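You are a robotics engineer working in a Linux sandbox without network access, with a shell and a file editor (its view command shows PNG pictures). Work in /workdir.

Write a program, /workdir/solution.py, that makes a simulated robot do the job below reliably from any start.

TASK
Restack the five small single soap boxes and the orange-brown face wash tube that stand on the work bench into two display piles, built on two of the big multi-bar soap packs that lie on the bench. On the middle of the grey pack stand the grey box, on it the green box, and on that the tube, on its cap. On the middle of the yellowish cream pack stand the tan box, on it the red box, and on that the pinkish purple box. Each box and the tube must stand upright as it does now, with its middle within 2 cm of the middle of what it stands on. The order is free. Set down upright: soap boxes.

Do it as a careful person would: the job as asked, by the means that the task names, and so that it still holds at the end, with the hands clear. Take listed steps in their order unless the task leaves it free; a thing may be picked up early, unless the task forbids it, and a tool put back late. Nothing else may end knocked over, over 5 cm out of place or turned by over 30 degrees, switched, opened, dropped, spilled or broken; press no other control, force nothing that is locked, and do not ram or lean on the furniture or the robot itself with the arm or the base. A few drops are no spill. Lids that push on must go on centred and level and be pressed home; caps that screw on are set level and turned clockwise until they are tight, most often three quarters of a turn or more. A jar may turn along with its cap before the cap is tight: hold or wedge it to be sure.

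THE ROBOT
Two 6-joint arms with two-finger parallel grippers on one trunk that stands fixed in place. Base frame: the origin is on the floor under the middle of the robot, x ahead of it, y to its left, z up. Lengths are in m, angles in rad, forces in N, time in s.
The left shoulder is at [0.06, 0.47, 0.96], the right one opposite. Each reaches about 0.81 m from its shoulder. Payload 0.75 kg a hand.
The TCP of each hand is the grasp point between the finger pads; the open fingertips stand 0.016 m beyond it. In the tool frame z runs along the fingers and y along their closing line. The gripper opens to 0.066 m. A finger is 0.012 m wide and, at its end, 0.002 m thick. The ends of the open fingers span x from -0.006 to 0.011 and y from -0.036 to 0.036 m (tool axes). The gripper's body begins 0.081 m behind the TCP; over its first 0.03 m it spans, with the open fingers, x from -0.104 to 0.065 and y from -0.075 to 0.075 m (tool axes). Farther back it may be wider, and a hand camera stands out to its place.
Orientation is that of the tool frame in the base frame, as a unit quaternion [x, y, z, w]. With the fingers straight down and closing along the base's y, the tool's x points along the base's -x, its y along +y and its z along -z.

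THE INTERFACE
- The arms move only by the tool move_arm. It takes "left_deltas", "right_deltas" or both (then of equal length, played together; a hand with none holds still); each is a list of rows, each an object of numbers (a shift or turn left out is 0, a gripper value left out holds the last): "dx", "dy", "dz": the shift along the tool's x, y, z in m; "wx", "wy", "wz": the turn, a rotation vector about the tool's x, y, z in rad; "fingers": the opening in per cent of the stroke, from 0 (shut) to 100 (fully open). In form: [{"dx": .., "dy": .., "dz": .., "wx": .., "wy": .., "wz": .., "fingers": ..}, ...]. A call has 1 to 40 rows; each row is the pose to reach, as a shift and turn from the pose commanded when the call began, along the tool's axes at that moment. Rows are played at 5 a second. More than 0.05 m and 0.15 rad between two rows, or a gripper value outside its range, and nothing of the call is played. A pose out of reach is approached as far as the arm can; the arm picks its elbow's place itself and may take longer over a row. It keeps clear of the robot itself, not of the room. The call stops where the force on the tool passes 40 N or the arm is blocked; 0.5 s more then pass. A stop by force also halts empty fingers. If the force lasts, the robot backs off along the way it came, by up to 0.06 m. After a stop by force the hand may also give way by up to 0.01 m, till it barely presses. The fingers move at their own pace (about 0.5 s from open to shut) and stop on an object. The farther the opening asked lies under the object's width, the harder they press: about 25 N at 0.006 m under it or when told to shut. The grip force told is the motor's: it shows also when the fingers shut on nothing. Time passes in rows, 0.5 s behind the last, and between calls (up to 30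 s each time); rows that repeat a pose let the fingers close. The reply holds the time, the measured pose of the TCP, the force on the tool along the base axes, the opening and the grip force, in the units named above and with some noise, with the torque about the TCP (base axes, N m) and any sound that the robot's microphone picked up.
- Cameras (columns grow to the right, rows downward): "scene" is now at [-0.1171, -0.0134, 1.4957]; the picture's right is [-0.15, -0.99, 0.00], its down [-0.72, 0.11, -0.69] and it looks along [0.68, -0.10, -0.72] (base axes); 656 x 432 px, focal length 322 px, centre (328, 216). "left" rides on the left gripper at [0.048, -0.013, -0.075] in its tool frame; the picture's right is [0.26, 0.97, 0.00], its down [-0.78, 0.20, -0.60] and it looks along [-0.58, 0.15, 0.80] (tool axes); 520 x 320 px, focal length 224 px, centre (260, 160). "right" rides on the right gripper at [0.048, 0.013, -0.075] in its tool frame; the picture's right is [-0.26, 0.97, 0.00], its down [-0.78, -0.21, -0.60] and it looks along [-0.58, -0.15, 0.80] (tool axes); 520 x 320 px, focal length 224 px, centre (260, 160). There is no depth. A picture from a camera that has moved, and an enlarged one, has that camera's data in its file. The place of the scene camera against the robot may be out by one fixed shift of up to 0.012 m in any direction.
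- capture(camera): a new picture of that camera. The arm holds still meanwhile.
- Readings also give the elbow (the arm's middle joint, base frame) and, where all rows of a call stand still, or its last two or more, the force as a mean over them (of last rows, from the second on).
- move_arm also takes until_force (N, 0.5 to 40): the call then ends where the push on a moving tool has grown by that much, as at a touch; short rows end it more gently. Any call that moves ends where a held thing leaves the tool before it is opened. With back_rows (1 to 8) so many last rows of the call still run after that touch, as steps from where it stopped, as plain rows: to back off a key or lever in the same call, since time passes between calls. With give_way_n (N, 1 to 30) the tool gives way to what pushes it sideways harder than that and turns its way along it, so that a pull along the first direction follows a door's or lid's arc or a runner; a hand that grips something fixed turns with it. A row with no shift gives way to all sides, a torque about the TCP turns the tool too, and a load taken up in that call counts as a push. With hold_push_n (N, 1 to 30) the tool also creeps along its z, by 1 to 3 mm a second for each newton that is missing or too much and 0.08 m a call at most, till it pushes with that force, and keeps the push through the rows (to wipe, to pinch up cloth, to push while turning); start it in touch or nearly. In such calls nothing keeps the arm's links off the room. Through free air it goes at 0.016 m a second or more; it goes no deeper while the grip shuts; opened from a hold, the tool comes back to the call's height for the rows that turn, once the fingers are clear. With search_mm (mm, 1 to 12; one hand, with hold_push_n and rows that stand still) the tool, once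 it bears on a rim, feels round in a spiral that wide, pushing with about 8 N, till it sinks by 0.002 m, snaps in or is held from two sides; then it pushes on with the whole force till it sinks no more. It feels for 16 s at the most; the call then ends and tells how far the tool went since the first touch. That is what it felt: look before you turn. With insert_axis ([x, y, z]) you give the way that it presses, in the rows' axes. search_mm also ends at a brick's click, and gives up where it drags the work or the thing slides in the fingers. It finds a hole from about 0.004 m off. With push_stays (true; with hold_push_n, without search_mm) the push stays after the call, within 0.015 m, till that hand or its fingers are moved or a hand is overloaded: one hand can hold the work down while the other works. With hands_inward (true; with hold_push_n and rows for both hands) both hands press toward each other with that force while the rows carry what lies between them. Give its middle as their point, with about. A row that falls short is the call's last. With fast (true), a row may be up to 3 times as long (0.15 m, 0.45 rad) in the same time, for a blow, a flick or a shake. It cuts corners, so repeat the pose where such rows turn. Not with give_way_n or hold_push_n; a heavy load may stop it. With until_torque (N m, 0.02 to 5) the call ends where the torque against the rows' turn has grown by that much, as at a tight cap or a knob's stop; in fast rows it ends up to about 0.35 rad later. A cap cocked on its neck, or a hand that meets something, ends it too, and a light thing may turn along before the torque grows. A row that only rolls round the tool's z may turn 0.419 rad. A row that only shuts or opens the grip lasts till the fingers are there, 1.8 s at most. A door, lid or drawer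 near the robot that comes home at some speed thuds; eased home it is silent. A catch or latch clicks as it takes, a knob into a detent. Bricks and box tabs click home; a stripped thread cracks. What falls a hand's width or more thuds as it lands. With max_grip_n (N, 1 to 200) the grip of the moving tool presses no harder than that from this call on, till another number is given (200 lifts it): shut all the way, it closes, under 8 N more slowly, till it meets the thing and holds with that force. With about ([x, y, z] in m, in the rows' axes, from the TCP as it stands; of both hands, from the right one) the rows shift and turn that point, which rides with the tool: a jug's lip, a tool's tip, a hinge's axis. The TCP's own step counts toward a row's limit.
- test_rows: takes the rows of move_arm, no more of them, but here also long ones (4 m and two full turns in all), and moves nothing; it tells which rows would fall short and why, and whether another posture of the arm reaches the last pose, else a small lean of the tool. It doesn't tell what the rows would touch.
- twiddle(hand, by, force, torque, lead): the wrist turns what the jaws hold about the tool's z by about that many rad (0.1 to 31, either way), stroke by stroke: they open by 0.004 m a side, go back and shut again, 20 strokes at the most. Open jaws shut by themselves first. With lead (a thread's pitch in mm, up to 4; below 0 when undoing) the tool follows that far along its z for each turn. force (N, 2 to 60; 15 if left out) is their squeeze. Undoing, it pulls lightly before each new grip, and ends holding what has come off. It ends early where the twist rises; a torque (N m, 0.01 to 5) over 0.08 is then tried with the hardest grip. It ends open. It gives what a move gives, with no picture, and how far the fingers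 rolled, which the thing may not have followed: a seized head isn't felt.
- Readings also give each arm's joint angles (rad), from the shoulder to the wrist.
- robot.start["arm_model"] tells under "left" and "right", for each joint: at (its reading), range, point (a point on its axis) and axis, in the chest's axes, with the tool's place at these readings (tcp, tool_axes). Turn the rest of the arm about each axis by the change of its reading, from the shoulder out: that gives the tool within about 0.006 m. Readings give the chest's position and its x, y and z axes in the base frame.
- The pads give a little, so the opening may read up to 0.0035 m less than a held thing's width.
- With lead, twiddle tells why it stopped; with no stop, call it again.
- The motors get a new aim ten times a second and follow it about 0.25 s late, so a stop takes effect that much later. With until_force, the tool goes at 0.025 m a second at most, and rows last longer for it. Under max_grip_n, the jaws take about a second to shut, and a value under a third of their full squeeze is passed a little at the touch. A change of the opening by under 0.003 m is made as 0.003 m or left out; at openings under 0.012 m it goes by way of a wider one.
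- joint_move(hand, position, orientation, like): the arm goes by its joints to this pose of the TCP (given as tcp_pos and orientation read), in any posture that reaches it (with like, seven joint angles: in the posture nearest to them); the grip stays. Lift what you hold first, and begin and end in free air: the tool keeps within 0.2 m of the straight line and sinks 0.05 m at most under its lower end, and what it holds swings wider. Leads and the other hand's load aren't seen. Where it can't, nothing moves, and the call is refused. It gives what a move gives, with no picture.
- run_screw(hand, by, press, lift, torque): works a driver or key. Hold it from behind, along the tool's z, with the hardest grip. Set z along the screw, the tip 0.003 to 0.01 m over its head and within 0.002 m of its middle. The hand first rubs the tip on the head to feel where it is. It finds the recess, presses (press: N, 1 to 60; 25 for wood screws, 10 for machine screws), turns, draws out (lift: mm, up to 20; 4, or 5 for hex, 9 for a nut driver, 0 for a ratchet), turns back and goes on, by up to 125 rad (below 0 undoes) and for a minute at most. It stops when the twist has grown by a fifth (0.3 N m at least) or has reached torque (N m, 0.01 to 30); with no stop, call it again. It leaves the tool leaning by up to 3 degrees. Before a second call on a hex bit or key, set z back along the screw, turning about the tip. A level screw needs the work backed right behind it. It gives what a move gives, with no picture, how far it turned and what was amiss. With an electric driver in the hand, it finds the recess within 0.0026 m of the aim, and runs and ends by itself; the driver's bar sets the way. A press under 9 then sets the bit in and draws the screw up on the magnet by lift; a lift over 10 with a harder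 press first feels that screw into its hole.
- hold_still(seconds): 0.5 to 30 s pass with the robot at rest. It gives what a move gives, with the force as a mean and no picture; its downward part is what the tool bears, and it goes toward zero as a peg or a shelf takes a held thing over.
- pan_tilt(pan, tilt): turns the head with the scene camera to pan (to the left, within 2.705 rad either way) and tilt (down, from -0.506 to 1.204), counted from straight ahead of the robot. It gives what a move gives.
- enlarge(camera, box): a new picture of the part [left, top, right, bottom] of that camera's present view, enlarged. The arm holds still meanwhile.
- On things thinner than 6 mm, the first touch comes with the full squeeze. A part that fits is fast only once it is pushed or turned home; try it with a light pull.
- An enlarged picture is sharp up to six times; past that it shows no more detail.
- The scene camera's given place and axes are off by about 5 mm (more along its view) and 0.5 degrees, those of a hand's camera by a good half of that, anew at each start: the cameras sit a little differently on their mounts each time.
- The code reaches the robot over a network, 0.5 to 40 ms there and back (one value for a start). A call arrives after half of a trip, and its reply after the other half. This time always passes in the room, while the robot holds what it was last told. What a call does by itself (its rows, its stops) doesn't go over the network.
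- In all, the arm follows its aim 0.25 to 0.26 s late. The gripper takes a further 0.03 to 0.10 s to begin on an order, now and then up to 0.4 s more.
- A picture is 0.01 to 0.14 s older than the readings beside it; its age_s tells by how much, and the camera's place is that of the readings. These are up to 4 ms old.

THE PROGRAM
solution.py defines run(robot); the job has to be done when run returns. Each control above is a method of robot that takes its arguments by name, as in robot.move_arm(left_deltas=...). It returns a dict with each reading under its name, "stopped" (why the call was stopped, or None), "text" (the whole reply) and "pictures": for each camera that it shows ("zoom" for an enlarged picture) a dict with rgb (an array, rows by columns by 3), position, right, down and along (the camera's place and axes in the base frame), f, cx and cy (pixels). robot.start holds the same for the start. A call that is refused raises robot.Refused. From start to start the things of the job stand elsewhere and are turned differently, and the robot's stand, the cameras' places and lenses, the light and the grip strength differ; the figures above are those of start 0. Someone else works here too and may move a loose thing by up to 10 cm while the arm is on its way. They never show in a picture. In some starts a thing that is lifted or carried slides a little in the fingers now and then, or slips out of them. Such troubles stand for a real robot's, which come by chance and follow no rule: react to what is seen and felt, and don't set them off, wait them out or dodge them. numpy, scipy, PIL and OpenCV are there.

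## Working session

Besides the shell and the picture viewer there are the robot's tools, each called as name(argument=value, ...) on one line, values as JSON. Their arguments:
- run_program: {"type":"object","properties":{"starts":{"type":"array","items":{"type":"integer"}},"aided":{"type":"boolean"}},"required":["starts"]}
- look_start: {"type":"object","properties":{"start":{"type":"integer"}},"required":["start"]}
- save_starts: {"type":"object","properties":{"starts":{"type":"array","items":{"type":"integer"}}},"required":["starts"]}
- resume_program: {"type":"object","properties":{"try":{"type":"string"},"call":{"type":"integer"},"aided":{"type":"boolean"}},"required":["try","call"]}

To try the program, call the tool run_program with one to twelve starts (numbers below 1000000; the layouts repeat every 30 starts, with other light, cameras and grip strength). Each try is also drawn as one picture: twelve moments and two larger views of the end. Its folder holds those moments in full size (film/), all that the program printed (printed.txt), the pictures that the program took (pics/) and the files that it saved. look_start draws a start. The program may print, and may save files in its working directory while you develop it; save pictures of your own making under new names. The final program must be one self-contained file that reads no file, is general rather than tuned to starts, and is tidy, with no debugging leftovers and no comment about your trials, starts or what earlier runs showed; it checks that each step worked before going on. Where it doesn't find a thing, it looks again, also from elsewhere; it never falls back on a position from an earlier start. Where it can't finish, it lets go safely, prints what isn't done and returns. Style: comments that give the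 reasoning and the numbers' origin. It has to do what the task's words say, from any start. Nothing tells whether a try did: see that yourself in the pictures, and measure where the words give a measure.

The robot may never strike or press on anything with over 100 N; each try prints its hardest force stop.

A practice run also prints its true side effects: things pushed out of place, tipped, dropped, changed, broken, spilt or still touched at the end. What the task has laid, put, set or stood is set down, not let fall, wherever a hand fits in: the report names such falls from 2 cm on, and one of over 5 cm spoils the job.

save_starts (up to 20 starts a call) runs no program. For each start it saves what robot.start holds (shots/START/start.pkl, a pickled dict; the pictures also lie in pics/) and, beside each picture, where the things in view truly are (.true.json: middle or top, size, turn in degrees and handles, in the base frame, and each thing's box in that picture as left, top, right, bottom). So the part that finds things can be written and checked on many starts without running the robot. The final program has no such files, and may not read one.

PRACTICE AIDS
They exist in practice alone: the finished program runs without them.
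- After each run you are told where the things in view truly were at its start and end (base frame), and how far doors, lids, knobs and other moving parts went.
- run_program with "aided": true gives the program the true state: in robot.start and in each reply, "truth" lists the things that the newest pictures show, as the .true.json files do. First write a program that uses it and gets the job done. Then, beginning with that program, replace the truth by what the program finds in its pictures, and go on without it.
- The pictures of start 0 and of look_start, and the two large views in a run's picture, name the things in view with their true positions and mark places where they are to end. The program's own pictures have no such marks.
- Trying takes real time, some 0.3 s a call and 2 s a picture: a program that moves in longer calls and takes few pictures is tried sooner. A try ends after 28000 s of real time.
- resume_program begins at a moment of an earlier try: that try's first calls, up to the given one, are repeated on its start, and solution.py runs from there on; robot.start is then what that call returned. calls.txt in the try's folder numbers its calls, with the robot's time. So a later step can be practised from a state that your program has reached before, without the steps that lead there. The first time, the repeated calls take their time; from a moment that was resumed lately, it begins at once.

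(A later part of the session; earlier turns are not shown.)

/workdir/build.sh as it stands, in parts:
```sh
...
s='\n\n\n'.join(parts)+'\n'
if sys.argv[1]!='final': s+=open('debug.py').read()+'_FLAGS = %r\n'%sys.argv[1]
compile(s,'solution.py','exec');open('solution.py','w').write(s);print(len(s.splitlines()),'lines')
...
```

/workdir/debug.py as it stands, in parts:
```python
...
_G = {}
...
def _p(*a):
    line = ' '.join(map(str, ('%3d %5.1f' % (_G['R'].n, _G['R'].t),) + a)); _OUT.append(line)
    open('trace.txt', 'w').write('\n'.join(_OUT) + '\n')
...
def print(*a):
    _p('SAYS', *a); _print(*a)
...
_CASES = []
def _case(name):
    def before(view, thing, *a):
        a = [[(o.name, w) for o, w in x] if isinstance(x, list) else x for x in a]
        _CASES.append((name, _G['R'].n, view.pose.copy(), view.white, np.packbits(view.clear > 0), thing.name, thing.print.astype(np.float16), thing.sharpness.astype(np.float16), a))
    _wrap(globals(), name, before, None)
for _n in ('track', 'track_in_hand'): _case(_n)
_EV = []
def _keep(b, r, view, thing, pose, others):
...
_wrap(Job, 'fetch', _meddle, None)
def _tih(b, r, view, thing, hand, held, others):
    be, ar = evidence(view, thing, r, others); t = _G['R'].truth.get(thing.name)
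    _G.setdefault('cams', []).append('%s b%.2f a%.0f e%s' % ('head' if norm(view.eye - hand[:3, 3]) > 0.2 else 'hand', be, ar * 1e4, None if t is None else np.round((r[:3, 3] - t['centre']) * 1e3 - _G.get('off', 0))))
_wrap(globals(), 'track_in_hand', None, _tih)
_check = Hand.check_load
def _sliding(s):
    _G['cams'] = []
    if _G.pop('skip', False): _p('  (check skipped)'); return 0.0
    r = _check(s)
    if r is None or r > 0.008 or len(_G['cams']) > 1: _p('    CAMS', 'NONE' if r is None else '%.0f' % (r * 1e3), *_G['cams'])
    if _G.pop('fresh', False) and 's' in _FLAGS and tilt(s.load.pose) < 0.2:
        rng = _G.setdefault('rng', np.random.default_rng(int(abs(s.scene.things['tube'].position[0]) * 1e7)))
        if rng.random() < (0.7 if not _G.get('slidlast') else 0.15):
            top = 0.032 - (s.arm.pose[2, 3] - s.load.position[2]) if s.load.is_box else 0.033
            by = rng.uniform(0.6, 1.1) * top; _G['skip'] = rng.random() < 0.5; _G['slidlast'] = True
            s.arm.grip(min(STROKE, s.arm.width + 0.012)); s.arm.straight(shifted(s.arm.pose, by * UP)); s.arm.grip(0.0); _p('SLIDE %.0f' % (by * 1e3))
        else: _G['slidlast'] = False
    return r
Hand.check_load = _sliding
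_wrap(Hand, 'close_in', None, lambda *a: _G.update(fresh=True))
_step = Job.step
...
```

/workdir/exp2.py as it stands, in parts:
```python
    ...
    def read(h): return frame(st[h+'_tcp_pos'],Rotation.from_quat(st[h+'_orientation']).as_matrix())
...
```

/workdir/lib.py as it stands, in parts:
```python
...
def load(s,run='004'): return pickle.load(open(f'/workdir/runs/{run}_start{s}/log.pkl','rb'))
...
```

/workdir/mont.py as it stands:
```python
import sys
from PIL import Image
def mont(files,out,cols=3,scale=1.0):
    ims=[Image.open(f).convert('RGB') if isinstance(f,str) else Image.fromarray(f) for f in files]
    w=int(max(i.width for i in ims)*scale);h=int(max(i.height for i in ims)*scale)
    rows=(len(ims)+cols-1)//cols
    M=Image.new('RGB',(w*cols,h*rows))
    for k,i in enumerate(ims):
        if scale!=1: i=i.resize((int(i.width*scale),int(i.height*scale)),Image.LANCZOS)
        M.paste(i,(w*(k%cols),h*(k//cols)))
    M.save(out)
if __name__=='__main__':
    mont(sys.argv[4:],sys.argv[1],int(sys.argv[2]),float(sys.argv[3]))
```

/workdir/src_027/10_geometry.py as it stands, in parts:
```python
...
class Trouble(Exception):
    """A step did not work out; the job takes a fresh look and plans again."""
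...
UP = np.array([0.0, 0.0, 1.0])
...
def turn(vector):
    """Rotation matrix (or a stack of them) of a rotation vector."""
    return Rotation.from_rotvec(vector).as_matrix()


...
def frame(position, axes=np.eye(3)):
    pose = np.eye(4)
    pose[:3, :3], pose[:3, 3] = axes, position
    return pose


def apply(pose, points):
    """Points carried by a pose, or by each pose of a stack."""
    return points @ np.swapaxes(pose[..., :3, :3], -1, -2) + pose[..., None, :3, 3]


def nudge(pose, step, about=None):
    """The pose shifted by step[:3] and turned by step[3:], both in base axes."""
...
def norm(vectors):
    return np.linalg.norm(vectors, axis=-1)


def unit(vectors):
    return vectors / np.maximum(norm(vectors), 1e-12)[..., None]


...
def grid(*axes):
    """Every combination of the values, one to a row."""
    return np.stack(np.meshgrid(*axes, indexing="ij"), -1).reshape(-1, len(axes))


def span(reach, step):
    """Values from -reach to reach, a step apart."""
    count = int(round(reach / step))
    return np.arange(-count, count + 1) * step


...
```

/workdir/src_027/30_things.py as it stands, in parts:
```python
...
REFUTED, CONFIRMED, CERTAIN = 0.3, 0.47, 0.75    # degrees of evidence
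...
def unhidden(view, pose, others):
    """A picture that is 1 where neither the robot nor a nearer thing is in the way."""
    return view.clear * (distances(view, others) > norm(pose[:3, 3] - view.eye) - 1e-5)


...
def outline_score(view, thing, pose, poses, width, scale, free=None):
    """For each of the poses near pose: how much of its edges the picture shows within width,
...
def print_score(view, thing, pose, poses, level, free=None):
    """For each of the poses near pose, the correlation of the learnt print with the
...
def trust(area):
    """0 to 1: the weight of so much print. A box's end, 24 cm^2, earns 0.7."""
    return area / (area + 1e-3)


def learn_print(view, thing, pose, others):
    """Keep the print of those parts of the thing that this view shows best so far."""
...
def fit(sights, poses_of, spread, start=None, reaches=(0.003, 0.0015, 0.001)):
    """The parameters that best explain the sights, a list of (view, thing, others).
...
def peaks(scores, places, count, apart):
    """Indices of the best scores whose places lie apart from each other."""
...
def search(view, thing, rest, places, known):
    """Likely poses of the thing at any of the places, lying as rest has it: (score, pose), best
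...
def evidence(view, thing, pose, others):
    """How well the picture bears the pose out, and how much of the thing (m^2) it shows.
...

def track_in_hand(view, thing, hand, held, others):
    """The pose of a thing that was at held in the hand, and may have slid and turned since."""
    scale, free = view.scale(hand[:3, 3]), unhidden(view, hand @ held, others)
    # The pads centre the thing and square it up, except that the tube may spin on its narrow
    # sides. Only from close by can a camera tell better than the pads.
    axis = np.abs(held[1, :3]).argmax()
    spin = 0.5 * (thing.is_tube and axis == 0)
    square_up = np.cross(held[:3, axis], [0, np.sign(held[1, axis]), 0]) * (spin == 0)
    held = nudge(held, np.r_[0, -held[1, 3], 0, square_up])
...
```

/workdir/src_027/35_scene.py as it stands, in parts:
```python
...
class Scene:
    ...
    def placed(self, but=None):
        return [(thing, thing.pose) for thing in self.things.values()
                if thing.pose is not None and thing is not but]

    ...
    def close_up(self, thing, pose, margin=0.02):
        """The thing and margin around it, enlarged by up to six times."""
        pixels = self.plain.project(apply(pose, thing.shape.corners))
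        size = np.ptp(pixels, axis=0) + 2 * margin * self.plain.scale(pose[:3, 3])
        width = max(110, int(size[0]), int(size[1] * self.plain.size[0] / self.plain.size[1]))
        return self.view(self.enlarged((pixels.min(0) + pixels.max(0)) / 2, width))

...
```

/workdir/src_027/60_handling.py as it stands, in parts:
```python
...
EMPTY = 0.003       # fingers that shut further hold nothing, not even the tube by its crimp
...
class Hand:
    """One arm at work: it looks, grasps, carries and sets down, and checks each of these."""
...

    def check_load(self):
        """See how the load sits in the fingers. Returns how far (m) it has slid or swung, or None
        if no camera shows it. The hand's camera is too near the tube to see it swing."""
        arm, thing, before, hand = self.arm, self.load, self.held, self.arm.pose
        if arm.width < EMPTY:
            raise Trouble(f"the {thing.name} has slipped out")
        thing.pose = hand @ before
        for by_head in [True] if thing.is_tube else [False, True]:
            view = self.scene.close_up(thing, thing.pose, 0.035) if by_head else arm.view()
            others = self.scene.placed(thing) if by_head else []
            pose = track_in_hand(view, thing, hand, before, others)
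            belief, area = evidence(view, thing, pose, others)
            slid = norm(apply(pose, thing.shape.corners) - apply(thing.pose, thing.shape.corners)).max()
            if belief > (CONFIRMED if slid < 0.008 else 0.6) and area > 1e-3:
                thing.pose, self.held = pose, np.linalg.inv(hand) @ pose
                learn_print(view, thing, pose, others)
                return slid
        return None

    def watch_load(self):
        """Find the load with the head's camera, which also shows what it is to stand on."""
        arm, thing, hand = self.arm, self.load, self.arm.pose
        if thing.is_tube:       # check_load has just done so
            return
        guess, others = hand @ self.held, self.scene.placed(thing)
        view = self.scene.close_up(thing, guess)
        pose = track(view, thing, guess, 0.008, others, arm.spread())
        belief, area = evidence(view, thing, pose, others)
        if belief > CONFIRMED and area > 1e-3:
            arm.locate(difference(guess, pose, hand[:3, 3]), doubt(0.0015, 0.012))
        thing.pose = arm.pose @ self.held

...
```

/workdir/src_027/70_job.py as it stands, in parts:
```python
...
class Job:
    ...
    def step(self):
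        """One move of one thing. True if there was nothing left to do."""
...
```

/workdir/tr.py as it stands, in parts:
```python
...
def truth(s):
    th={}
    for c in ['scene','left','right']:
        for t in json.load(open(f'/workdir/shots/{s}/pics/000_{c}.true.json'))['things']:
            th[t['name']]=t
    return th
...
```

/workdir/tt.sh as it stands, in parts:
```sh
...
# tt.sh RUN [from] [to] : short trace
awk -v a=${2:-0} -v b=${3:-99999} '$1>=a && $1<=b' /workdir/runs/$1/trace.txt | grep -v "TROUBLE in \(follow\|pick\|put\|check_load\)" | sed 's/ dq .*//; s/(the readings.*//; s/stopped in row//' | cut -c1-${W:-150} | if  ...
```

```bash
cd /workdir && for d in runs/033_*; do echo == $d; grep "PICK\|SLIDE\|CAMS\|skipped\|SAYS\|BUG\|stopped" $d/trace.txt | cut -c1-150 | sed 's/stopped in row.*the held thing left.*/LEFT/; s/(the readings.*//' ; done
```

```text
== runs/033_start141
 65  82.7 PICK left grey box lean 15 head -90 [0. 0. 0.] 0.066
 80 100.4 SLIDE 33
 81 102.2   (check skipped)
 83 105.0     CAMS 32 hand b0.89 a41 e[ 0. -1.  0.]
124 143.4 PICK left green box lean 30 head -90 [0. 0. 0.] 0.066
177 192.8 PICK left tan box lean 45 head -90 [ 0.  0. 12.] 0.055
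192 207.5 SLIDE 17
193 209.2   (check skipped)
195 212.8     CAMS 16 hand b1.14 a13 e[-0. -0.  0.]
231 247.3 PICK right red box lean 53 head 90 [ 0.  0. 12.] 0.066
243 261.3 SLIDE 18
288 312.7 PICK right purple box lean 15 head 90 [0. 0. 0.] 0.066
330 368.1 PICK right purple box lean 53 head -30 [0. 0. 0.] 0.066
342 381.6 SLIDE 23
343 383.3   (check skipped)
345 387.6     CAMS 30 hand b0.98 a12 e[-1. -1. -4.]
387 422.0 PICK left tube lean 60 head -96 [  0.   0. -12.] 0.066
439 475.9 SAYS Both piles stand.
== runs/033_start171
 67  81.3 PICK left grey box lean 15 head -90 [0. 0. 0.] 0.066
 81  96.9 SLIDE 27
 82  98.6   (check skipped)
 83 101.3 !! stopped LEFT
 84 102.0 TROUBLE in follow the left arm fell short (LEFT
 84 102.0 SAYS Trouble: the left arm fell short (LEFT
105 119.9 PICK left grey box lean 15 head 102 [0. 0. 0.] 0.066
158 171.9 PICK left green box lean 45 head -90 [0. 0. 0.] 0.066
171 185.1 SLIDE 33
172 186.9   (check skipped)
176 194.3     CAMS 42 hand b0.95 a36 e[-0. -0. -0.]
213 231.9 PICK right tan box lean 15 head 90 [0. 0. 0.] 0.066
260 282.0 PICK right tan box lean 53 head -30 [0. 0. 0.] 0.066
272 295.6 SLIDE 28
273 297.6 !! stopped LEFT
274 298.4 TROUBLE in follow the right arm fell short (LEFT
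274 298.4 TROUBLE in pick the right arm fell short (LEFT
274 298.4 TROUBLE in fetch the right arm fell short (LEFT
274 298.4 SAYS Trouble: the right arm fell short (LEFT
292 315.9 PICK right tan box lean 38 head 149 [0. 0. 0.] 0.066
304 328.6 SLIDE 25
306 330.3     CAMS 26 hand b1.10 a33 e[ 1. -0.  0.]
370 393.4 PICK right red box lean 53 head 90 [0. 0. 0.] 0.066
382 406.6 SLIDE 28
385 408.3     CAMS 31 hand b1.10 a9 e[-0. -2.  0.] head b1.37 a66 e[-0. -0.  0.]
392 416.1     CAMS 2 hand b1.09 a9 e[ 1. -2. -0.] head b1.34 a65 e[ 1. -1. -1.]
396 418.2     CAMS 1 hand b1.10 a9 e[ 1. -2. -0.] head b1.32 a66 e[ 1. -2. -1.]
454 472.4 PICK right purple box lean 60 head 90 [ 0.  0. 12.] 0.066
470 492.6     CAMS 20 hand b0.93 a9 e[-1.  0.  0.] head b1.28 a79 e[-1.  0.  0.]
473 498.4     CAMS 1 hand b1.13 a9 e[-0. -0. -0.] head b1.15 a71 e[ 0. -0.  0.]
481 502.9     CAMS 1 hand b0.96 a9 e[-1. -0.  1.] head b1.14 a68 e[-1. -1.  1.]
486 506.1     CAMS 1 hand b0.96 a9 e[-1. -0.  1.] head b1.10 a67 e[-2. -0.  0.]
516 527.8 PICK left tube lean 60 head -96 [  0.   0. -12.] 0.066
533 544.4 SLIDE 31
535 546.1     CAMS 32 head b1.21 a47 e[ 1.  1. -1.]
591 597.7 SAYS Both piles stand.
== runs/033_start174
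 63  79.6 PICK left grey box lean 45 head -90 [0. 0. 0.] 0.066
118 131.7 PICK right tan box lean 15 head 90 [-18.   0.  12.] 0.055
170 181.4 PICK left green box lean 38 head -90 [18.  0.  0.] 0.066
184 196.9 SLIDE 28
185 198.6   (check skipped)
189 205.8     CAMS 26 hand b1.08 a35 e[-1.  0. -1.]
232 243.9 PICK right red box lean 30 head 90 [0. 0. 0.] 0.066
248 260.0 SLIDE 23
250 261.8     CAMS 23 hand b1.20 a43 e[0. 0. 1.]
313 320.4 PICK right purple box lean 38 head 90 [0. 0. 0.] 0.066
328 337.4 SLIDE 26
350 361.9 SAYS Trouble: the right hand is held back.
375 376.2 !! stopped stopped in row 5 (right hand): the force on the tool passed its limit at 40 N 
376 377.0 TROUBLE in follow the right arm fell short (stopped in row 5 (right hand): the force on the tool passed its limit at 40 N 
376 377.0 TROUBLE in put the right arm fell short (stopped in row 5 (right hand): the force on the tool passed its limit at 40 N 
376 377.0 SAYS Trouble: the right arm fell short (stopped in row 5 (right hand): the force on the tool passed its limit at 40 N 
402 392.6 !! stopped stopped in row 3 (right hand): the force on the tool passed its limit at 40 N 
403 393.3 TROUBLE in follow the right arm fell short (stopped in row 3 (right hand): the force on the tool passed its limit at 40 N 
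403 393.3 TROUBLE in put the right arm fell short (stopped in row 3 (right hand): the force on the tool passed its limit at 40 N 
403 393.3 SAYS Trouble: the right arm fell short (stopped in row 3 (right hand): the force on the tool passed its limit at 40 N 
404 393.3     CAMS 26 hand b1.19 a15 e[-0.  0. -0.]
446 431.4 PICK right purple box lean 60 head 60 [ 0.  0. 12.] 0.066
499 480.0 PICK left tube lean 75 head 36 [  0.   0. -15.] 0.066
508 490.1     CAMS NONE head b0.37 a4 e[ 3.  1. -1.]
510 493.6     CAMS NONE head b0.54 a3 e[2. 2. 0.]
548 528.0 SAYS Both piles stand.
== runs/033_start175
 61  81.4 PICK left grey box lean 15 head -90 [0. 0. 0.] 0.066
 74  98.0 !! stopped LEFT
 75  98.7 TROUBLE in follow the left arm fell short (LEFT
 75  98.7 SAYS Trouble: the left arm fell short (LEFT
 96 116.9 PICK left grey box lean 15 head 86 [ 0.  0. 12.] 0.066
110 132.2 SLIDE 22
111 133.9   (check skipped)
114 137.0     CAMS 21 hand b0.16 a33 e[ -7. -14. -25.] head b1.03 a85 e[-0.  0. -1.]
151 175.7 PICK left tan box lean 53 head -90 [0. 0. 0.] 0.066
199 222.6 PICK left green box lean 15 head -90 [0. 0. 0.] 0.066
253 274.4 PICK right red box lean 53 head 90 [0. 0. 0.] 0.066
306 325.4 PICK right purple box lean 53 head -90 [0. 0. 0.] 0.066
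320 344.8     CAMS 11 hand b0.84 a20 e[-1. -0. 12.]
356 375.1 PICK left tube lean 68 head -99 [0. 0. 5.] 0.066
368 389.4 SLIDE 36
370 391.1     CAMS 38 head b1.23 a55 e[-1.  1. -1.]
424 439.9 SAYS Both piles stand.
```

```bash
cd /workdir && awk '$1>=322 && $1<=352' runs/033_start174/trace.txt | grep -v still | cut -c1-130; echo; awk '$1>=238 && $1<=275' runs/033_start141/trace.txt | grep -v still | cut -c1-130; echo; awk '$1>=314 && $1<=345' runs/033_start175/trace.txt | grep -v still | cut -c1-130; cat lib.py | head -40
```

```text
323 331.6   sight purple box [0.0 0.1 -0.3|-0.0 0.0 0.0] purpx1.09/20
325 333.0   load [-0.0 -2.1 -0.1|-0.0 -0.2 -0.3] b1.14 a20 w36.3 err [ 0.3  0.8 -0.2] tilt 0/0.2
328 337.4 SLIDE 26
330 339.1   load [0.5 -0.3 -0.5|-0.1 0.1 0.0] b0.98 a17 w36.3 err [ 0.7 -0.  25.3] tilt 1/0.4
332 343.6   load [0.2 0.0 0.7|0.0 0.8 0.0] b0.84 a17 w36.3 err [ 0.4  0.7 24.1] tilt 1/1.2
334 346.9   load [-0.1 -0.1 -0.6|0.0 -0.2 -0.0] b0.94 a17 w36.3 err [-0.6  0.3 24.6] tilt 0/0.5
337 346.9 PUT [ 498.3 -104.8 1065.5]
338 346.9   watch [0.0 0.0 0.0|0.0 0.0 0.0] b0.46 a33 err [-0.6  0.3 24.6] tilt 0/0.5 [ 499.  -105.2 1119.6]
344 354.3   load [-0.3 -0.2 0.7|0.0 0.8 0.0] b0.91 a17 w36.3 err [-0.7  0.  23.5] tilt 0/0.1
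345 354.3   watch [0.0 0.0 0.0|0.0 0.0 0.0] b0.37 a55 err [ 0.3  1.  23.5] tilt 0/0.1 [ 498.8 -103.5 1089.5]
350 361.9 TROUBLE in put the right hand is held back b0.37 a55
350 361.9 SAYS Trouble: the right hand is held back.
351 361.9 !! truth: red box moved [0.499, -0.106, 1.002] -> [0.496, -0.107, 1.002] yaw 63.0->63.0 tilt 0
351 361.9   load [-0.6 0.2 -0.3|-0.0 1.4 -0.0] b0.78 a17 w36.3 err [-0.6  0.5 23.3] tilt 1/0.5

238 255.6   sight red box [0.1 0.4 -0.1|0.0 0.0 0.0] red x1.15/17
240 257.6   load [-0.8 -0.7 -0.1|-0.1 -0.3 -0.0] b1.16 a17 w36.4 err [-2.1 -0.5  0.5] tilt 0/0.4
243 261.3 SLIDE 18
245 263.1   load [3.4 -0.8 2.7|-0.0 -1.8 0.0] b0.81 a15 w36.4 err [-1.4  0.1 13. ] tilt 0/1.6
247 267.4   load [0.2 0.2 0.3|-0.0 -0.1 0.0] b0.95 a13 w36.4 err [-0.4  0.6 12.5] tilt 2/0.6
249 270.2   load [0.1 0.1 0.2|0.0 0.5 -0.0] b1.07 a13 w36.4 err [-0.6  1.  12.1] tilt 2/0.7
251 270.2 PUT [ 526.3  -21.5 1001.5]
252 270.2   watch [0.1 -0.7 -7.2|-0.6 0.5 0.1] b1.23 a73 err [-0.5 -0.7  3.9] tilt 2/1.5 [ 525.8  -22.  1045.9]
257 276.1   load [0.4 -0.1 0.6|-0.0 2.6 0.0] b0.98 a13 w36.4 err [-1.7 -1.2  4.6] tilt 0/2.3
258 276.1   watch [0.1 -0.0 -1.4|0.1 0.1 -0.1] b1.18 a68 err [-1.6 -1.2  2.2] tilt 0/2.2 [ 525.7  -21.6 1019.2]
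263 280.7   load [-0.3 0.0 0.0|0.0 -1.9 -0.0] b0.96 a13 w36.4 err [-0.9 -0.7  3.1] tilt 2/1.8
266 280.7   watch [0.3 0.1 -1.1|-0.0 0.0 -0.0] b1.21 a67 err [-0.6 -0.5  1. ] tilt 2/1.7 [ 527.7  -21.9 1008. ]
270 286.1   letgo [-0.2 2.7 2.2|0.7 -0.3 0.1]

314 334.2   sight purple box [-0.3 -0.7 0.0|-0.0 0.0 -0.0] purpx1.24/20
316 335.6   load [0.4 0.4 -0.5|-0.2 0.4 0.2] b1.17 a20 w36.4 err [ 2.9  1.2 -0.4] tilt 0/0.5
318 337.5   load [0.2 0.3 -0.3|0.0 0.1 0.0] b1.22 a20 w36.4 err [ 3.7  1.2 -0.8] tilt 0/0.6
320 344.8   load [-3.4 0.4 -4.9|-0.0 -5.4 -0.0] b0.84 a20 w36.4 err [-1.5 -0.5 11.8] tilt 6/4.9
320 344.8     CAMS 11 hand b0.84 a20 e[-1. -0. 12.]
322 347.7   load [0.2 -0.5 0.5|0.0 -0.1 0.0] b0.90 a20 w36.4 err [-0.7 -0.7 12.4] tilt 1/0.2
325 347.7 PUT [ 486.4   11.1 1065.5]
326 347.7   watch [-0.6 0.6 -5.7|-0.5 0.4 -0.0] b1.18 a20 err [-1.4 -1.1  5.8] tilt 1/0.8 [ 485.4   12.  1114.8]
328 351.0   load [-0.2 0.6 -0.7|0.0 -0.3 -0.0] b0.89 a20 w36.4 err [-1.6 -0.8  6.5] tilt 1/0.1
329 351.0   watch [0.0 0.2 -2.4|-0.1 0.2 -0.1] b1.12 a18 err [-1.6  0.4  4.1] tilt 1/0.1 [ 487.2   11.4 1083.1]
331 352.9   load [0.1 -0.0 0.1|-0.0 -0.3 -0.0] b0.90 a20 w36.4 err [-1.6 -0.4  4.3] tilt 1/0.1
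335 352.9   watch [-0.0 -0.0 -1.5|-0.0 0.1 -0.0] b1.10 a18 err [-1.6  0.6  3.7] tilt 1/0.0 [ 487.2   10.7 1070.7]
337 356.8   letgo [-1.5 0.5 3.0|0.9 -0.8 0.2]
import glob,pickle
for _f in sorted(glob.glob('/workdir/src/[0-9]*.py')): exec(compile(open(_f).read(),_f,'exec'))
from mont import mont
def load(s,run='004'): return pickle.load(open(f'/workdir/runs/{run}_start{s}/log.pkl','rb'))
def tframe(t): return frame(t['centre'],turn([0,0,np.radians(t['yaw'])]))
def draw(view,shape,T,img,col=(0,255,0)):
    P,D,_=shape.edges(T,view.eye,0.002)
    for u,v in view.project(apply(T,P)):
        if 0<=u<img.shape[1]-1 and 0<=v<img.shape[0]-1: img[int(round(v)),int(round(u))]=col
    return img
TRUE={'grey pack':'dusty rose soap pack','cream pack':'dusty lemon soap pack','grey box':'menthol soap box','green box':'aloe soap box','tube':'clay face wash tube','tan box':'shea soap box','red box':'tulsi soap box','purple box':'honey soap box'}
def mosaic(pics):
    x0=[int(round(pics[0]['cx']-p['cx'])) for p in pics]
    rgb=np.zeros((pics[0]['rgb'].shape[0],x0[-1]+656,3),np.uint8)
    for p,x in zip(pics,x0): rgb[:,x:x+656]=p['rgb']
    return dict(pics[0],rgb=rgb)
def logof(run):
    L,st=pickle.load(open(f'/workdir/runs/{run}/log.pkl','rb'))
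    for k,kw,d in L:
        for c,p in (d.get('pictures') or {}).items(): p['rgb']=cv2.imdecode(p['rgb'],1)
    return L,st
def pics(run,ns,out='pics/a.png',cols=3,scale=.7,gamma=.8):
    L,_=logof(run);mont([(255*(list(L[n-1][2]['pictures'].values())[0]['rgb']/255.)**gamma).astype(np.uint8) for n in ns],out,cols,scale)
def cases(run):
    L,_=logof(run);out=[]
    for name,n,pose,white,balls,tn,pr,sh,a in pickle.load(open(f'/workdir/runs/{run}/cases.pkl','rb')):
        TH=job_things();th=TH[tn];th.print=pr.astype(np.float32);th.sharpness=sh.astype(float)
        d=L[n-1][2];p=list(d['pictures'].values())[0];v=View(p,white=white,balls=balls);v.pose=pose;v.rgb=p['rgb']
        a=[[(TH[o],w) for o,w in x] if isinstance(x,list) else x for x in a]
        t=[t for t in d.get('truth',[]) if t['name']==TRUE[tn]]
        out.append((name,n,v,th,a,t[0] if t else None))
    return out
def show(v,th,T,others=()):
    img=(255*(v.rgb/255.)**.7).astype(np.uint8);m=unhidden(v,T,others)==0;img[m]=img[m]//2+np.array([90,0,0],np.uint8)
    P,D,_=th.shape.edges(T,v.eye,0.002)
    for u in v.project(apply(T,P)): cv2.circle(img,(int(round(u[0])),int(round(u[1]))),1,(0,0,255),-1)
    return img
```

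```bash
cd /workdir && python - <<'P'
import glob,re,numpy as np
W=[];H=[]
for f in sorted(glob.glob('runs/0[12-3]*/trace.txt')):
    run=f.split('/')[1]
    if not 18<=int(run[:3])<=32: continue
    cur=''
    for l in open(f):
        if ' PICK ' in l: cur=l.split('PICK')[1].strip()[:40]
        m=re.search(r'(watch|load) \[(.*?)\|(.*?)\] b(\S+) a(\d+).*err \[(.*?)\]',l)
        if m and 'box' in cur:
            (W if m.group(1)=='watch' else H).append((float(m.group(4)),int(m.group(5)),np.abs(np.array(m.group(6).split(),float)).max(),run,l.split()[0],cur))
for n,X in (('head',W),('hand',H)):
    a=np.array([x[:3] for x in X]);print(n,len(a),'b',np.percentile(a[a[:,1]>10,0],[0,1,5,25,50,95]).round(2),'area',np.percentile(a[:,1],[0,1,5,25,50]),'err',np.percentile(a[:,2],[50,95,99,100]))
    for x in sorted([x for x in X if x[1]>10])[:8]: print('  ',x)
    for x in sorted(X,key=lambda x:-x[2])[:5]: print('  E',x)
P
```

```text
head 889 b [0.26 0.5  0.77 0.99 1.09 1.29] area [ 0.    1.76 13.   24.   50.  ] err [ 1.2    3.     5.512 20.9  ]
   (0.26, 15, np.float64(3.0), '022_start96', '454', 'left tan box lean 15 head -118 [0. 0. 0.')
   (0.4, 13, np.float64(5.7), '023_start92', '198', 'left grey box lean 15 head 91 [ 0.  0. 1')
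   (0.4, 23, np.float64(1.5), '027_start140', '232', 'right tan box lean 53 head -30 [0. 0. 0.')
   (0.43, 18, np.float64(0.9), '020_start83', '189', 'left green box lean 30 head 90 [0. 0. 0.')
   (0.43, 22, np.float64(20.9), '026_start126', '334', 'right purple box lean 45 head -90 [0. 0.')
   (0.44, 28, np.float64(2.3), '022_start95', '293', 'left grey box lean 15 head 120 [0. 0. 0.')
   (0.46, 25, np.float64(2.5), '021_start88', '230', 'right red box lean 38 head -90 [18.  0. ')
   (0.46, 28, np.float64(2.6), '022_start95', '288', 'left grey box lean 15 head 120 [0. 0. 0.')
  E (0.43, 22, np.float64(20.9), '026_start126', '334', 'right purple box lean 45 head -90 [0. 0.')
  E (1.08, 31, np.float64(9.6), '023_start92', '293', 'right red box lean 15 head 91 [0. 0. 0.]')
  E (1.08, 30, np.float64(9.5), '023_start92', '296', 'right red box lean 15 head 91 [0. 0. 0.]')
  E (1.08, 28, np.float64(9.2), '023_start92', '299', 'right red box lean 15 head 91 [0. 0. 0.]')
  E (1.25, 21, np.float64(6.9), '026_start126', '339', 'right purple box lean 45 head -90 [0. 0.')
hand 1771 b [0.58 0.77 0.88 1.04 1.12 1.3 ] area [11. 14. 16. 20. 22.] err [ 1.1   3.05  5.8  24.7 ]
   (0.58, 13, np.float64(1.4), '019_start73', '80', 'left grey box lean 53 head 90 [0. 0. 0.]')
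   (0.58, 45, np.float64(0.7), '022_start96', '240', 'left grey box lean 15 head 84 [-18.  -8.')
   (0.6, 21, np.float64(4.6), '022_start95', '280', 'left grey box lean 15 head 120 [0. 0. 0.')
   (0.64, 15, np.float64(20.9), '026_start126', '330', 'right purple box lean 45 head -90 [0. 0.')
   (0.68, 15, np.float64(22.7), '026_start126', '328', 'right purple box lean 45 head -90 [0. 0.')
   (0.68, 47, np.float64(0.8), '022_start97', '231', 'right grey box lean 15 head 136 [18. -8.')
   (0.71, 14, np.float64(4.4), '022_start95', '282', 'left grey box lean 15 head 120 [0. 0. 0.')
   (0.71, 48, np.float64(2.1), '022_start99', '227', 'right tan box lean 15 head -127 [18. -8.')
  E (0.75, 15, np.float64(24.7), '026_start126', '326', 'right purple box lean 45 head -90 [0. 0.')
  E (0.68, 15, np.float64(22.7), '026_start126', '328', 'right purple box lean 45 head -90 [0. 0.')
  E (0.64, 15, np.float64(20.9), '026_start126', '330', 'right purple box lean 45 head -90 [0. 0.')
  E (0.87, 13, np.float64(13.1), '026_start126', '338', 'right purple box lean 45 head -90 [0. 0.')
  E (1.23, 50, np.float64(9.6), '023_start92', '292', 'right red box lean 15 head 91 [0. 0. 0.]')
```

```bash
cd /workdir && python - <<'P'
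s=open('src/30_things.py').read()
i=s.index('def track_in_hand(')
s=s[:i]+'''def track_in_hand(looks, thing, hand, held):
    """Find a thing that was at held in the hand, and may have slid and turned since. Each of the
    looks is a view and what else stands in it; each gets the evidence, the area shown and a pose."""
    # The pads centre the thing and square it up, except that the tube may spin on its narrow sides.
    axis = np.abs(held[1, :3]).argmax()
    spin = 0.5 * (thing.is_tube and axis == 0)
    square_up = np.cross(held[:3, axis], [0, np.sign(held[1, axis]), 0]) * (spin == 0)
    before = hand @ nudge(held, np.r_[0, -held[1, 3], 0, square_up])

    def spun(pose, angle):
        return pose @ frame((0, 0, 0), turn(angle * UP))

    def scan(view, others, pose, shifts, swings, spins, width):
        scale, free = view.scale(hand[:3, 3]), unhidden(view, pose, others)
        poses, scores = [], []
        for swing, angle in grid(swings, spins):
            turned = nudge(spun(pose, angle), np.r_[0, 0, 0, swing * hand[:3, 1]], hand[:3, 3])
            poses.append(nudge(turned, np.c_[shifts, 0 * shifts]))
            scores.append(outline_score(view, thing, turned, poses[-1], width, scale, free)
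                          + print_score(view, thing, turned, poses[-1], 0, free)[0])
        poses = np.concatenate(poses)
        return poses[peaks(np.concatenate(scores), poses[:, :3, 3], 3, 0.008)]

    def refine(view, others, pose):
        sway = 0.003 if norm(view.eye - hand[:3, 3]) < 0.2 else 0.0002     # from afar, the pads know better
        shifts = grid(span(0.004, 0.002), span(sway, 0.0015), span(0.004, 0.002)) @ hand[:3, :3].T
        pose = scan(view, others, pose, shifts, span(0.05, 0.025), span(spin, 0.125), 0.0015)[0]
        local = np.linalg.inv(hand) @ pose

        def poses_of(step):
            return [hand @ spun(nudge(local, step[:6]), step[6])]

        pose, = poses_of(fit([(view, thing, others)], poses_of,
                             np.array([0.003, sway, 0.003, 0.003, 0.05, 0.003, 0.001 + spin / 5])))
        return (*evidence(view, thing, pose, others), pose)

    def support(results):
        return sum(max(belief - REFUTED, 0) * trust(3 * area) for belief, area, _ in results)

    found = [[refine(*look, before) for look in looks]]
    if any(belief < (CERTAIN if thing.is_tube else 1.0) and area > 5e-4 for belief, area, _ in found[0]) or support(found[0]) < 0.2:
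        # It slides downward, at most until it leaves the fingertips, or up where it is set on something.
        aside = unit(np.cross(hand[:3, 1], UP))
        down = np.cross(hand[:3, 1], aside)
        shifts = grid(span(0.015, 0.0025), np.arange(-0.02, 0.056, 0.0025)) @ [aside, down]
        for look in looks:
            for pose in scan(*look, before, shifts, span(0.7, 0.07), span(0.7 * spin, 0.35), 0.0025):
                found.append([refine(*look, pose) for look in looks])
    track_in_hand.found = found
    return max(found, key=support)
'''
open('src/30_things.py','w').write(s)
from ed import sub
s=open('src/60_handling.py').read()
i=s.index('    def check_load(self):');j=s.index('    def watch_load(self):')
s=s[:i]+'''    def check_load(self):
        """See how the load sits in the fingers. Returns how far (m) it has slid or swung, or None
        if no camera shows it. The hand's camera is too near the tube to see it swing."""
        arm, thing, hand = self.arm, self.load, self.arm.pose
        if arm.width < EMPTY:
            raise Trouble(f"the {thing.name} has slipped out")
        thing.pose = hand @ self.held
        looks = [(arm.view(), [])] if thing.is_box else []
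        looks.append((self.scene.close_up(thing, thing.pose, 0.035), self.scene.placed(thing)))
        for (view, others), (belief, area, pose) in zip(looks, track_in_hand(looks, thing, hand, self.held)):
            slid = norm(apply(pose, thing.shape.corners) - apply(thing.pose, thing.shape.corners)).max()
            if belief > (CONFIRMED if slid < 0.008 else 0.6) and area > (1e-3 if others else 6e-4):
                thing.pose, self.held = pose, np.linalg.inv(hand) @ pose
                learn_print(view, thing, pose, others)
                return slid
        return None

'''+s[j:]
open('src/60_handling.py','w').write(s)
s=open('debug.py').read()
s=s.replace("for _n in ('track', 'track_in_hand'): _case(_n)\n","")
i=s.index('def _tih(');j=s.index('_check = Hand.check_load')
s=s[:i]+'''_tih0 = track_in_hand
def _tih(looks, thing, hand, held):
    t = _G['R'].truth.get(thing.name); c = None if t is None else t['centre'] + _G.get('off', 0) / 1e3; n = _G['R'].n
    _CASES.append((n, [(n - len(looks) + 1 + i, v.pose.copy(), v.white, np.packbits(v.clear > 0), [(o.name, w) for o, w in os]) for i, (v, os) in enumerate(looks)], thing.name, thing.print.astype(np.float16), thing.sharpness.astype(np.float16), hand, held, c, _G.get('episode', 0)))
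    t0 = _tm.process_time(); r = _tih0(looks, thing, hand, held); _G['took'] = _tm.process_time() - t0
    _G['cams'] = ['b%.2f a%.0f e%s' % (be, ar * 1e4, None if c is None else np.round((p[:3, 3] - c) * 1e3)) for be, ar, p in r]
    _G['ag'] = 'b%.2f a%.0f' % (r[0][0], r[0][1] * 1e4); _G['bad'] = c is not None and any(be > 0.47 and ar > 6e-4 and norm(p[:3, 3] - c) > 0.007 for be, ar, p in r)
    return r
track_in_hand = _tih
'''+s[j:]
s=s.replace("if r is None or r > 0.008 or len(_G['cams']) > 1: _p('    CAMS', 'NONE' if r is None else '%.0f' % (r * 1e3), *_G['cams'])","if r is None or r > 0.008 or _G['bad']: _p('    CAMS', 'BAD' * _G['bad'], 'NONE' if r is None else '%.0f' % (r * 1e3), *_G['cams'], '%.1fs' % _G['took'])")
s=s.replace("(0.7 if not _G.get('slidlast') else 0.15)","((0.9 if s.load.name[:3] in ('red', 'pur') else 0.5) if not _G.get('slidlast') else 0.3)")
s=s.replace("by = rng.uniform(0.6, 1.1) * top","by = rng.uniform(0.35, 1.0) * top")
s=s.replace("_G.update(fresh=True)","_G.update(fresh=True, episode=_G.get('episode', 0) + 1)")
open('debug.py','w').write(s)
P
./build.sh xs
```

```text
2208 lines
```

run_program(starts=[174,176,177,178,179], aided=true)

```text
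start 174: the program ran to its end; ended at 460 s after 472 calls; force stops 0; side effects: none; picture: runs/034_start174/film.png
truly, at the start (base frame, m): menthol soap box middle [0.369, 0.105, 0.882], turned 90.0 degrees; dusty rose soap pack middle [0.589, 0.122, 0.879], turned -21.0 degrees; shea soap box middle [0.374, -0.098, 0.882], turned 90.0 degrees; dusty lemon soap pack middle [0.495, -0.106, 0.878], turned 47.0 degrees; aloe soap box middle [0.471, 0.129, 0.882], turned 90.0 degrees; tulsi soap box middle [0.432, -0.306, 0.882], turned 90.0 degrees; honey soap box middle [0.529, -0.315, 0.882], turned 90.0 degrees; clay face wash tube middle [0.439, 0.356, 0.935], turned -144.0 degrees
truly, at the end (base frame, m): menthol soap box middle [0.589, 0.122, 0.941], turned 122.0 degrees; dusty rose soap pack middle [0.589, 0.122, 0.879], turned -21.0 degrees; shea soap box middle [0.496, -0.106, 0.938], turned 93.0 degrees; dusty lemon soap pack middle [0.495, -0.106, 0.878], turned 47.0 degrees; aloe soap box middle [0.59, 0.122, 1.005], turned 129.0 degrees; tulsi soap box middle [0.499, -0.106, 1.002], turned 86.0 degrees; honey soap box middle [0.501, -0.108, 1.066], turned 77.0 degrees; clay face wash tube middle [0.59, 0.123, 1.122], turned 113.0 degrees
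truly, parts that move: stamp's sprung foot slides from 0 (shut) to 12 (open) mm: -0 at the start, -0 to -0 on the way, -0 at the end; spray bottle trigger turns from 0 (shut) to 20 (open) degrees: -0 at the start, -0 to -0 on the way, -0 at the end; scan key slides from 0 (shut) to 2 (open) mm: -0 at the start, -0 to -0 on the way, -0 at the end; print key slides from 0 (shut) to 2 (open) mm: -0 at the start, -0 to -0 on the way, -0 at the end; kitchen scale tare button slides from 0 (shut) to 2 (open) mm: -0 at the start, -0 to -0 on the way, -0 at the end; top pedestal drawer slides from 0 (shut) to 455 (open) mm: 0 at the start, 0 to 0 on the way, 0 at the end
Both piles stand.

start 176: the program ran to its end; ended at 346 s after 365 calls; force stops 0; side effects: ice box was dropped, not set down; picture: runs/034_start176/film.png
truly, at the start (base frame, m): menthol soap box middle [0.46, 0.196, 0.882], turned 90.0 degrees; dusty rose soap pack middle [0.635, 0.232, 0.879], turned 96.0 degrees; shea soap box middle [0.434, 0.044, 0.882], turned 90.0 degrees; dusty lemon soap pack middle [0.508, -0.129, 0.878], turned -110.0 degrees; aloe soap box middle [0.564, 0.349, 0.882], turned 90.0 degrees; tulsi soap box middle [0.523, -0.293, 0.882], turned 90.0 degrees; honey soap box middle [0.578, -0.428, 0.882], turned 90.0 degrees; clay face wash tube middle [0.555, 0.445, 0.935], turned 158.0 degrees
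truly, at the end (base frame, m): menthol soap box middle [0.544, 0.202, 0.882], turned 113.0 degrees; dusty rose soap pack middle [0.635, 0.232, 0.879], turned 96.0 degrees; shea soap box middle [0.509, -0.127, 0.938], turned 55.0 degrees; dusty lemon soap pack middle [0.508, -0.129, 0.878], turned -110.0 degrees; aloe soap box middle [0.564, 0.349, 0.882], turned 90.0 degrees; tulsi soap box middle [0.511, -0.126, 1.002], turned 40.0 degrees; honey soap box middle [0.511, -0.125, 1.066], turned 48.0 degrees; clay face wash tube middle [0.555, 0.445, 0.935], turned 158.0 degrees
truly, parts that move: stamp's sprung foot slides from 0 (shut) to 12 (open) mm: -0 at the start, -0 to -0 on the way, -0 at the end; scan key slides from 0 (shut) to 2 (open) mm: -0 at the start, -0 to -0 on the way, -0 at the end; top pedestal drawer slides from 0 (shut) to 455 (open) mm: 0 at the start, 0 to 0 on the way, 0 at the end; label printer lid turns from 0 (shut) to 105 (open) degrees: -0 at the start, -0 to -0 on the way, -0 at the end
Trouble: the left arm fell short (stopped in row 5 (left hand): the held thing left the tool; the commanded pose is now the measured one).
Trouble: nothing that is left can be found and reached.
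Trouble: nothing that is left can be found and reached.
Trouble: nothing that is left can be found and reached.
Trouble: nothing that is left can be found and reached.
Trouble: nothing that is left can be found and reached.
Trouble: nothing that is left can be found and reached.
Trouble: nothing that is left can be found and reached.
Not done: the grey box is not seen to stand on the grey pack.
Not done: the green box is not seen to stand on the grey box.
Not done: the tube is not seen to stand on the green box.

start 177: the program ran to its end; ended at 485 s after 462 calls; force stops 0; side effects: none; picture: runs/034_start177/film.png
truly, at the start (base frame, m): menthol soap box middle [0.395, 0.155, 0.882], turned 90.0 degrees; dusty rose soap pack middle [0.582, 0.115, 0.879], turned 146.0 degrees; shea soap box middle [0.437, -0.051, 0.882], turned 90.0 degrees; dusty lemon soap pack middle [0.585, -0.14, 0.878], turned 166.0 degrees; aloe soap box middle [0.474, 0.25, 0.882], turned 90.0 degrees; tulsi soap box middle [0.455, -0.267, 0.882], turned 90.0 degrees; honey soap box middle [0.532, -0.429, 0.882], turned 90.0 degrees; clay face wash tube middle [0.564, 0.373, 0.935], turned 109.0 degrees
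truly, at the end (base frame, m): menthol soap box middle [0.583, 0.113, 0.941], turned 146.0 degrees; dusty rose soap pack middle [0.582, 0.115, 0.879], turned 146.0 degrees; shea soap box middle [0.588, -0.14, 0.938], turned 54.0 degrees; dusty lemon soap pack middle [0.585, -0.14, 0.878], turned 166.0 degrees; aloe soap box middle [0.585, 0.113, 1.005], turned 109.0 degrees; tulsi soap box middle [0.592, -0.14, 1.002], turned 54.0 degrees; honey soap box middle [0.596, -0.141, 1.066], turned 53.0 degrees; clay face wash tube middle [0.589, 0.113, 1.122], turned 107.0 degrees
truly, parts that move: stamp's sprung foot slides from 0 (shut) to 12 (open) mm: -0 at the start, -0 to -0 on the way, -0 at the end; spray bottle trigger turns from 0 (shut) to 20 (open) degrees: -0 at the start, -0 to -0 on the way, -0 at the end; kitchen scale tare button slides from 0 (shut) to 2 (open) mm: -0 at the start, -0 to -0 on the way, -0 at the end; scan key slides from 0 (shut) to 2 (open) mm: -0 at the start, -0 to -0 on the way, -0 at the end; print key slides from 0 (shut) to 2 (open) mm: -0 at the start, -0 to -0 on the way, -0 at the end; label printer lid turns from 0 (shut) to 105 (open) degrees: -0 at the start, -0 to -0 on the way, -0 at the end; top pedestal drawer slides from 0 (shut) to 455 (open) mm: 0 at the start, 0 to 0 on the way, 0 at the end
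Trouble: the left arm fell short (stopped in row 10 (left hand): the held thing left the tool; the commanded pose is now the measured one).
Both piles stand.

start 178: the program ran to its end; ended at 492 s after 468 calls; force stops 0; side effects: none; picture: runs/034_start178/film.png
truly, at the start (base frame, m): menthol soap box middle [0.416, 0.216, 0.882], turned 90.0 degrees; dusty rose soap pack middle [0.519, 0.265, 0.879], turned -8.0 degrees; shea soap box middle [0.338, -0.17, 0.882], turned 90.0 degrees; dusty lemon soap pack middle [0.477, 0.026, 0.878], turned -107.0 degrees; aloe soap box middle [0.391, 0.385, 0.882], turned 90.0 degrees; tulsi soap box middle [0.413, -0.235, 0.882], turned 90.0 degrees; honey soap box middle [0.354, -0.3, 0.882], turned 90.0 degrees; clay face wash tube middle [0.538, 0.518, 0.935], turned -77.0 degrees
truly, at the end (base frame, m): menthol soap box middle [0.52, 0.265, 0.941], turned 120.0 degrees; dusty rose soap pack middle [0.519, 0.265, 0.879], turned -8.0 degrees; shea soap box middle [0.477, 0.026, 0.938], turned 80.0 degrees; dusty lemon soap pack middle [0.477, 0.026, 0.878], turned -107.0 degrees; aloe soap box middle [0.521, 0.265, 1.005], turned -60.0 degrees; tulsi soap box middle [0.478, 0.027, 1.002], turned -130.0 degrees; honey soap box middle [0.478, 0.026, 1.066], turned 58.0 degrees; clay face wash tube middle [0.519, 0.264, 1.122], turned -67.0 degrees
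truly, parts that move: stamp's sprung foot slides from 0 (shut) to 12 (open) mm: -0 at the start, -0 to -0 on the way, -0 at the end; print key slides from 0 (shut) to 2 (open) mm: -0 at the start, -0 to -0 on the way, -0 at the end; spray bottle trigger turns from 0 (shut) to 20 (open) degrees: -0 at the start, -0 to -0 on the way, -0 at the end; scan key slides from 0 (shut) to 2 (open) mm: -0 at the start, -0 to -0 on the way, -0 at the end; kitchen scale tare button slides from 0 (shut) to 2 (open) mm: -0 at the start, -0 to -0 on the way, -0 at the end
Both piles stand.

start 179: the program ran to its end; ended at 427 s after 427 calls; force stops 0; side effects: none; picture: runs/034_start179/film.png
truly, at the start (base frame, m): menthol soap box middle [0.358, 0.176, 0.882], turned 90.0 degrees; dusty rose soap pack middle [0.461, 0.042, 0.879], turned 96.0 degrees; shea soap box middle [0.362, -0.134, 0.882], turned 90.0 degrees; dusty lemon soap pack middle [0.504, -0.097, 0.878], turned 140.0 degrees; aloe soap box middle [0.495, 0.183, 0.882], turned 90.0 degrees; tulsi soap box middle [0.475, -0.313, 0.882], turned 90.0 degrees; honey soap box middle [0.5, -0.431, 0.882], turned 90.0 degrees; clay face wash tube middle [0.517, 0.458, 0.935], turned -116.0 degrees
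truly, at the end (base frame, m): menthol soap box middle [0.461, 0.041, 0.941], turned 96.0 degrees; dusty rose soap pack middle [0.461, 0.042, 0.879], turned 96.0 degrees; shea soap box middle [0.506, -0.095, 0.938], turned 73.0 degrees; dusty lemon soap pack middle [0.504, -0.097, 0.878], turned 140.0 degrees; aloe soap box middle [0.465, 0.04, 1.005], turned 104.0 degrees; tulsi soap box middle [0.507, -0.094, 1.002], turned -114.0 degrees; honey soap box middle [0.511, -0.094, 1.066], turned -115.0 degrees; clay face wash tube middle [0.466, 0.04, 1.122], turned 96.0 degrees
truly, parts that move: stamp's sprung foot slides from 0 (shut) to 12 (open) mm: -0 at the start, -0 to -0 on the way, -0 at the end; scan key slides from 0 (shut) to 2 (open) mm: -0 at the start, -0 to -0 on the way, -0 at the end; label printer lid turns from 0 (shut) to 105 (open) degrees: -0 at the start, -0 to -0 on the way, -0 at the end; print key slides from 0 (shut) to 2 (open) mm: -0 at the start, -0 to -0 on the way, -0 at the end; kitchen scale tare button slides from 0 (shut) to 2 (open) mm: -0 at the start, -0 to -0 on the way, -0 at the end; spray bottle trigger turns from 0 (shut) to 20 (open) degrees: -0 at the start, -0 to -0 on the way, -0 at the end; top pedestal drawer slides from 0 (shut) to 455 (open) mm: 0 at the start, 0 to 0 on the way, 0 at the end
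Both piles stand.
```

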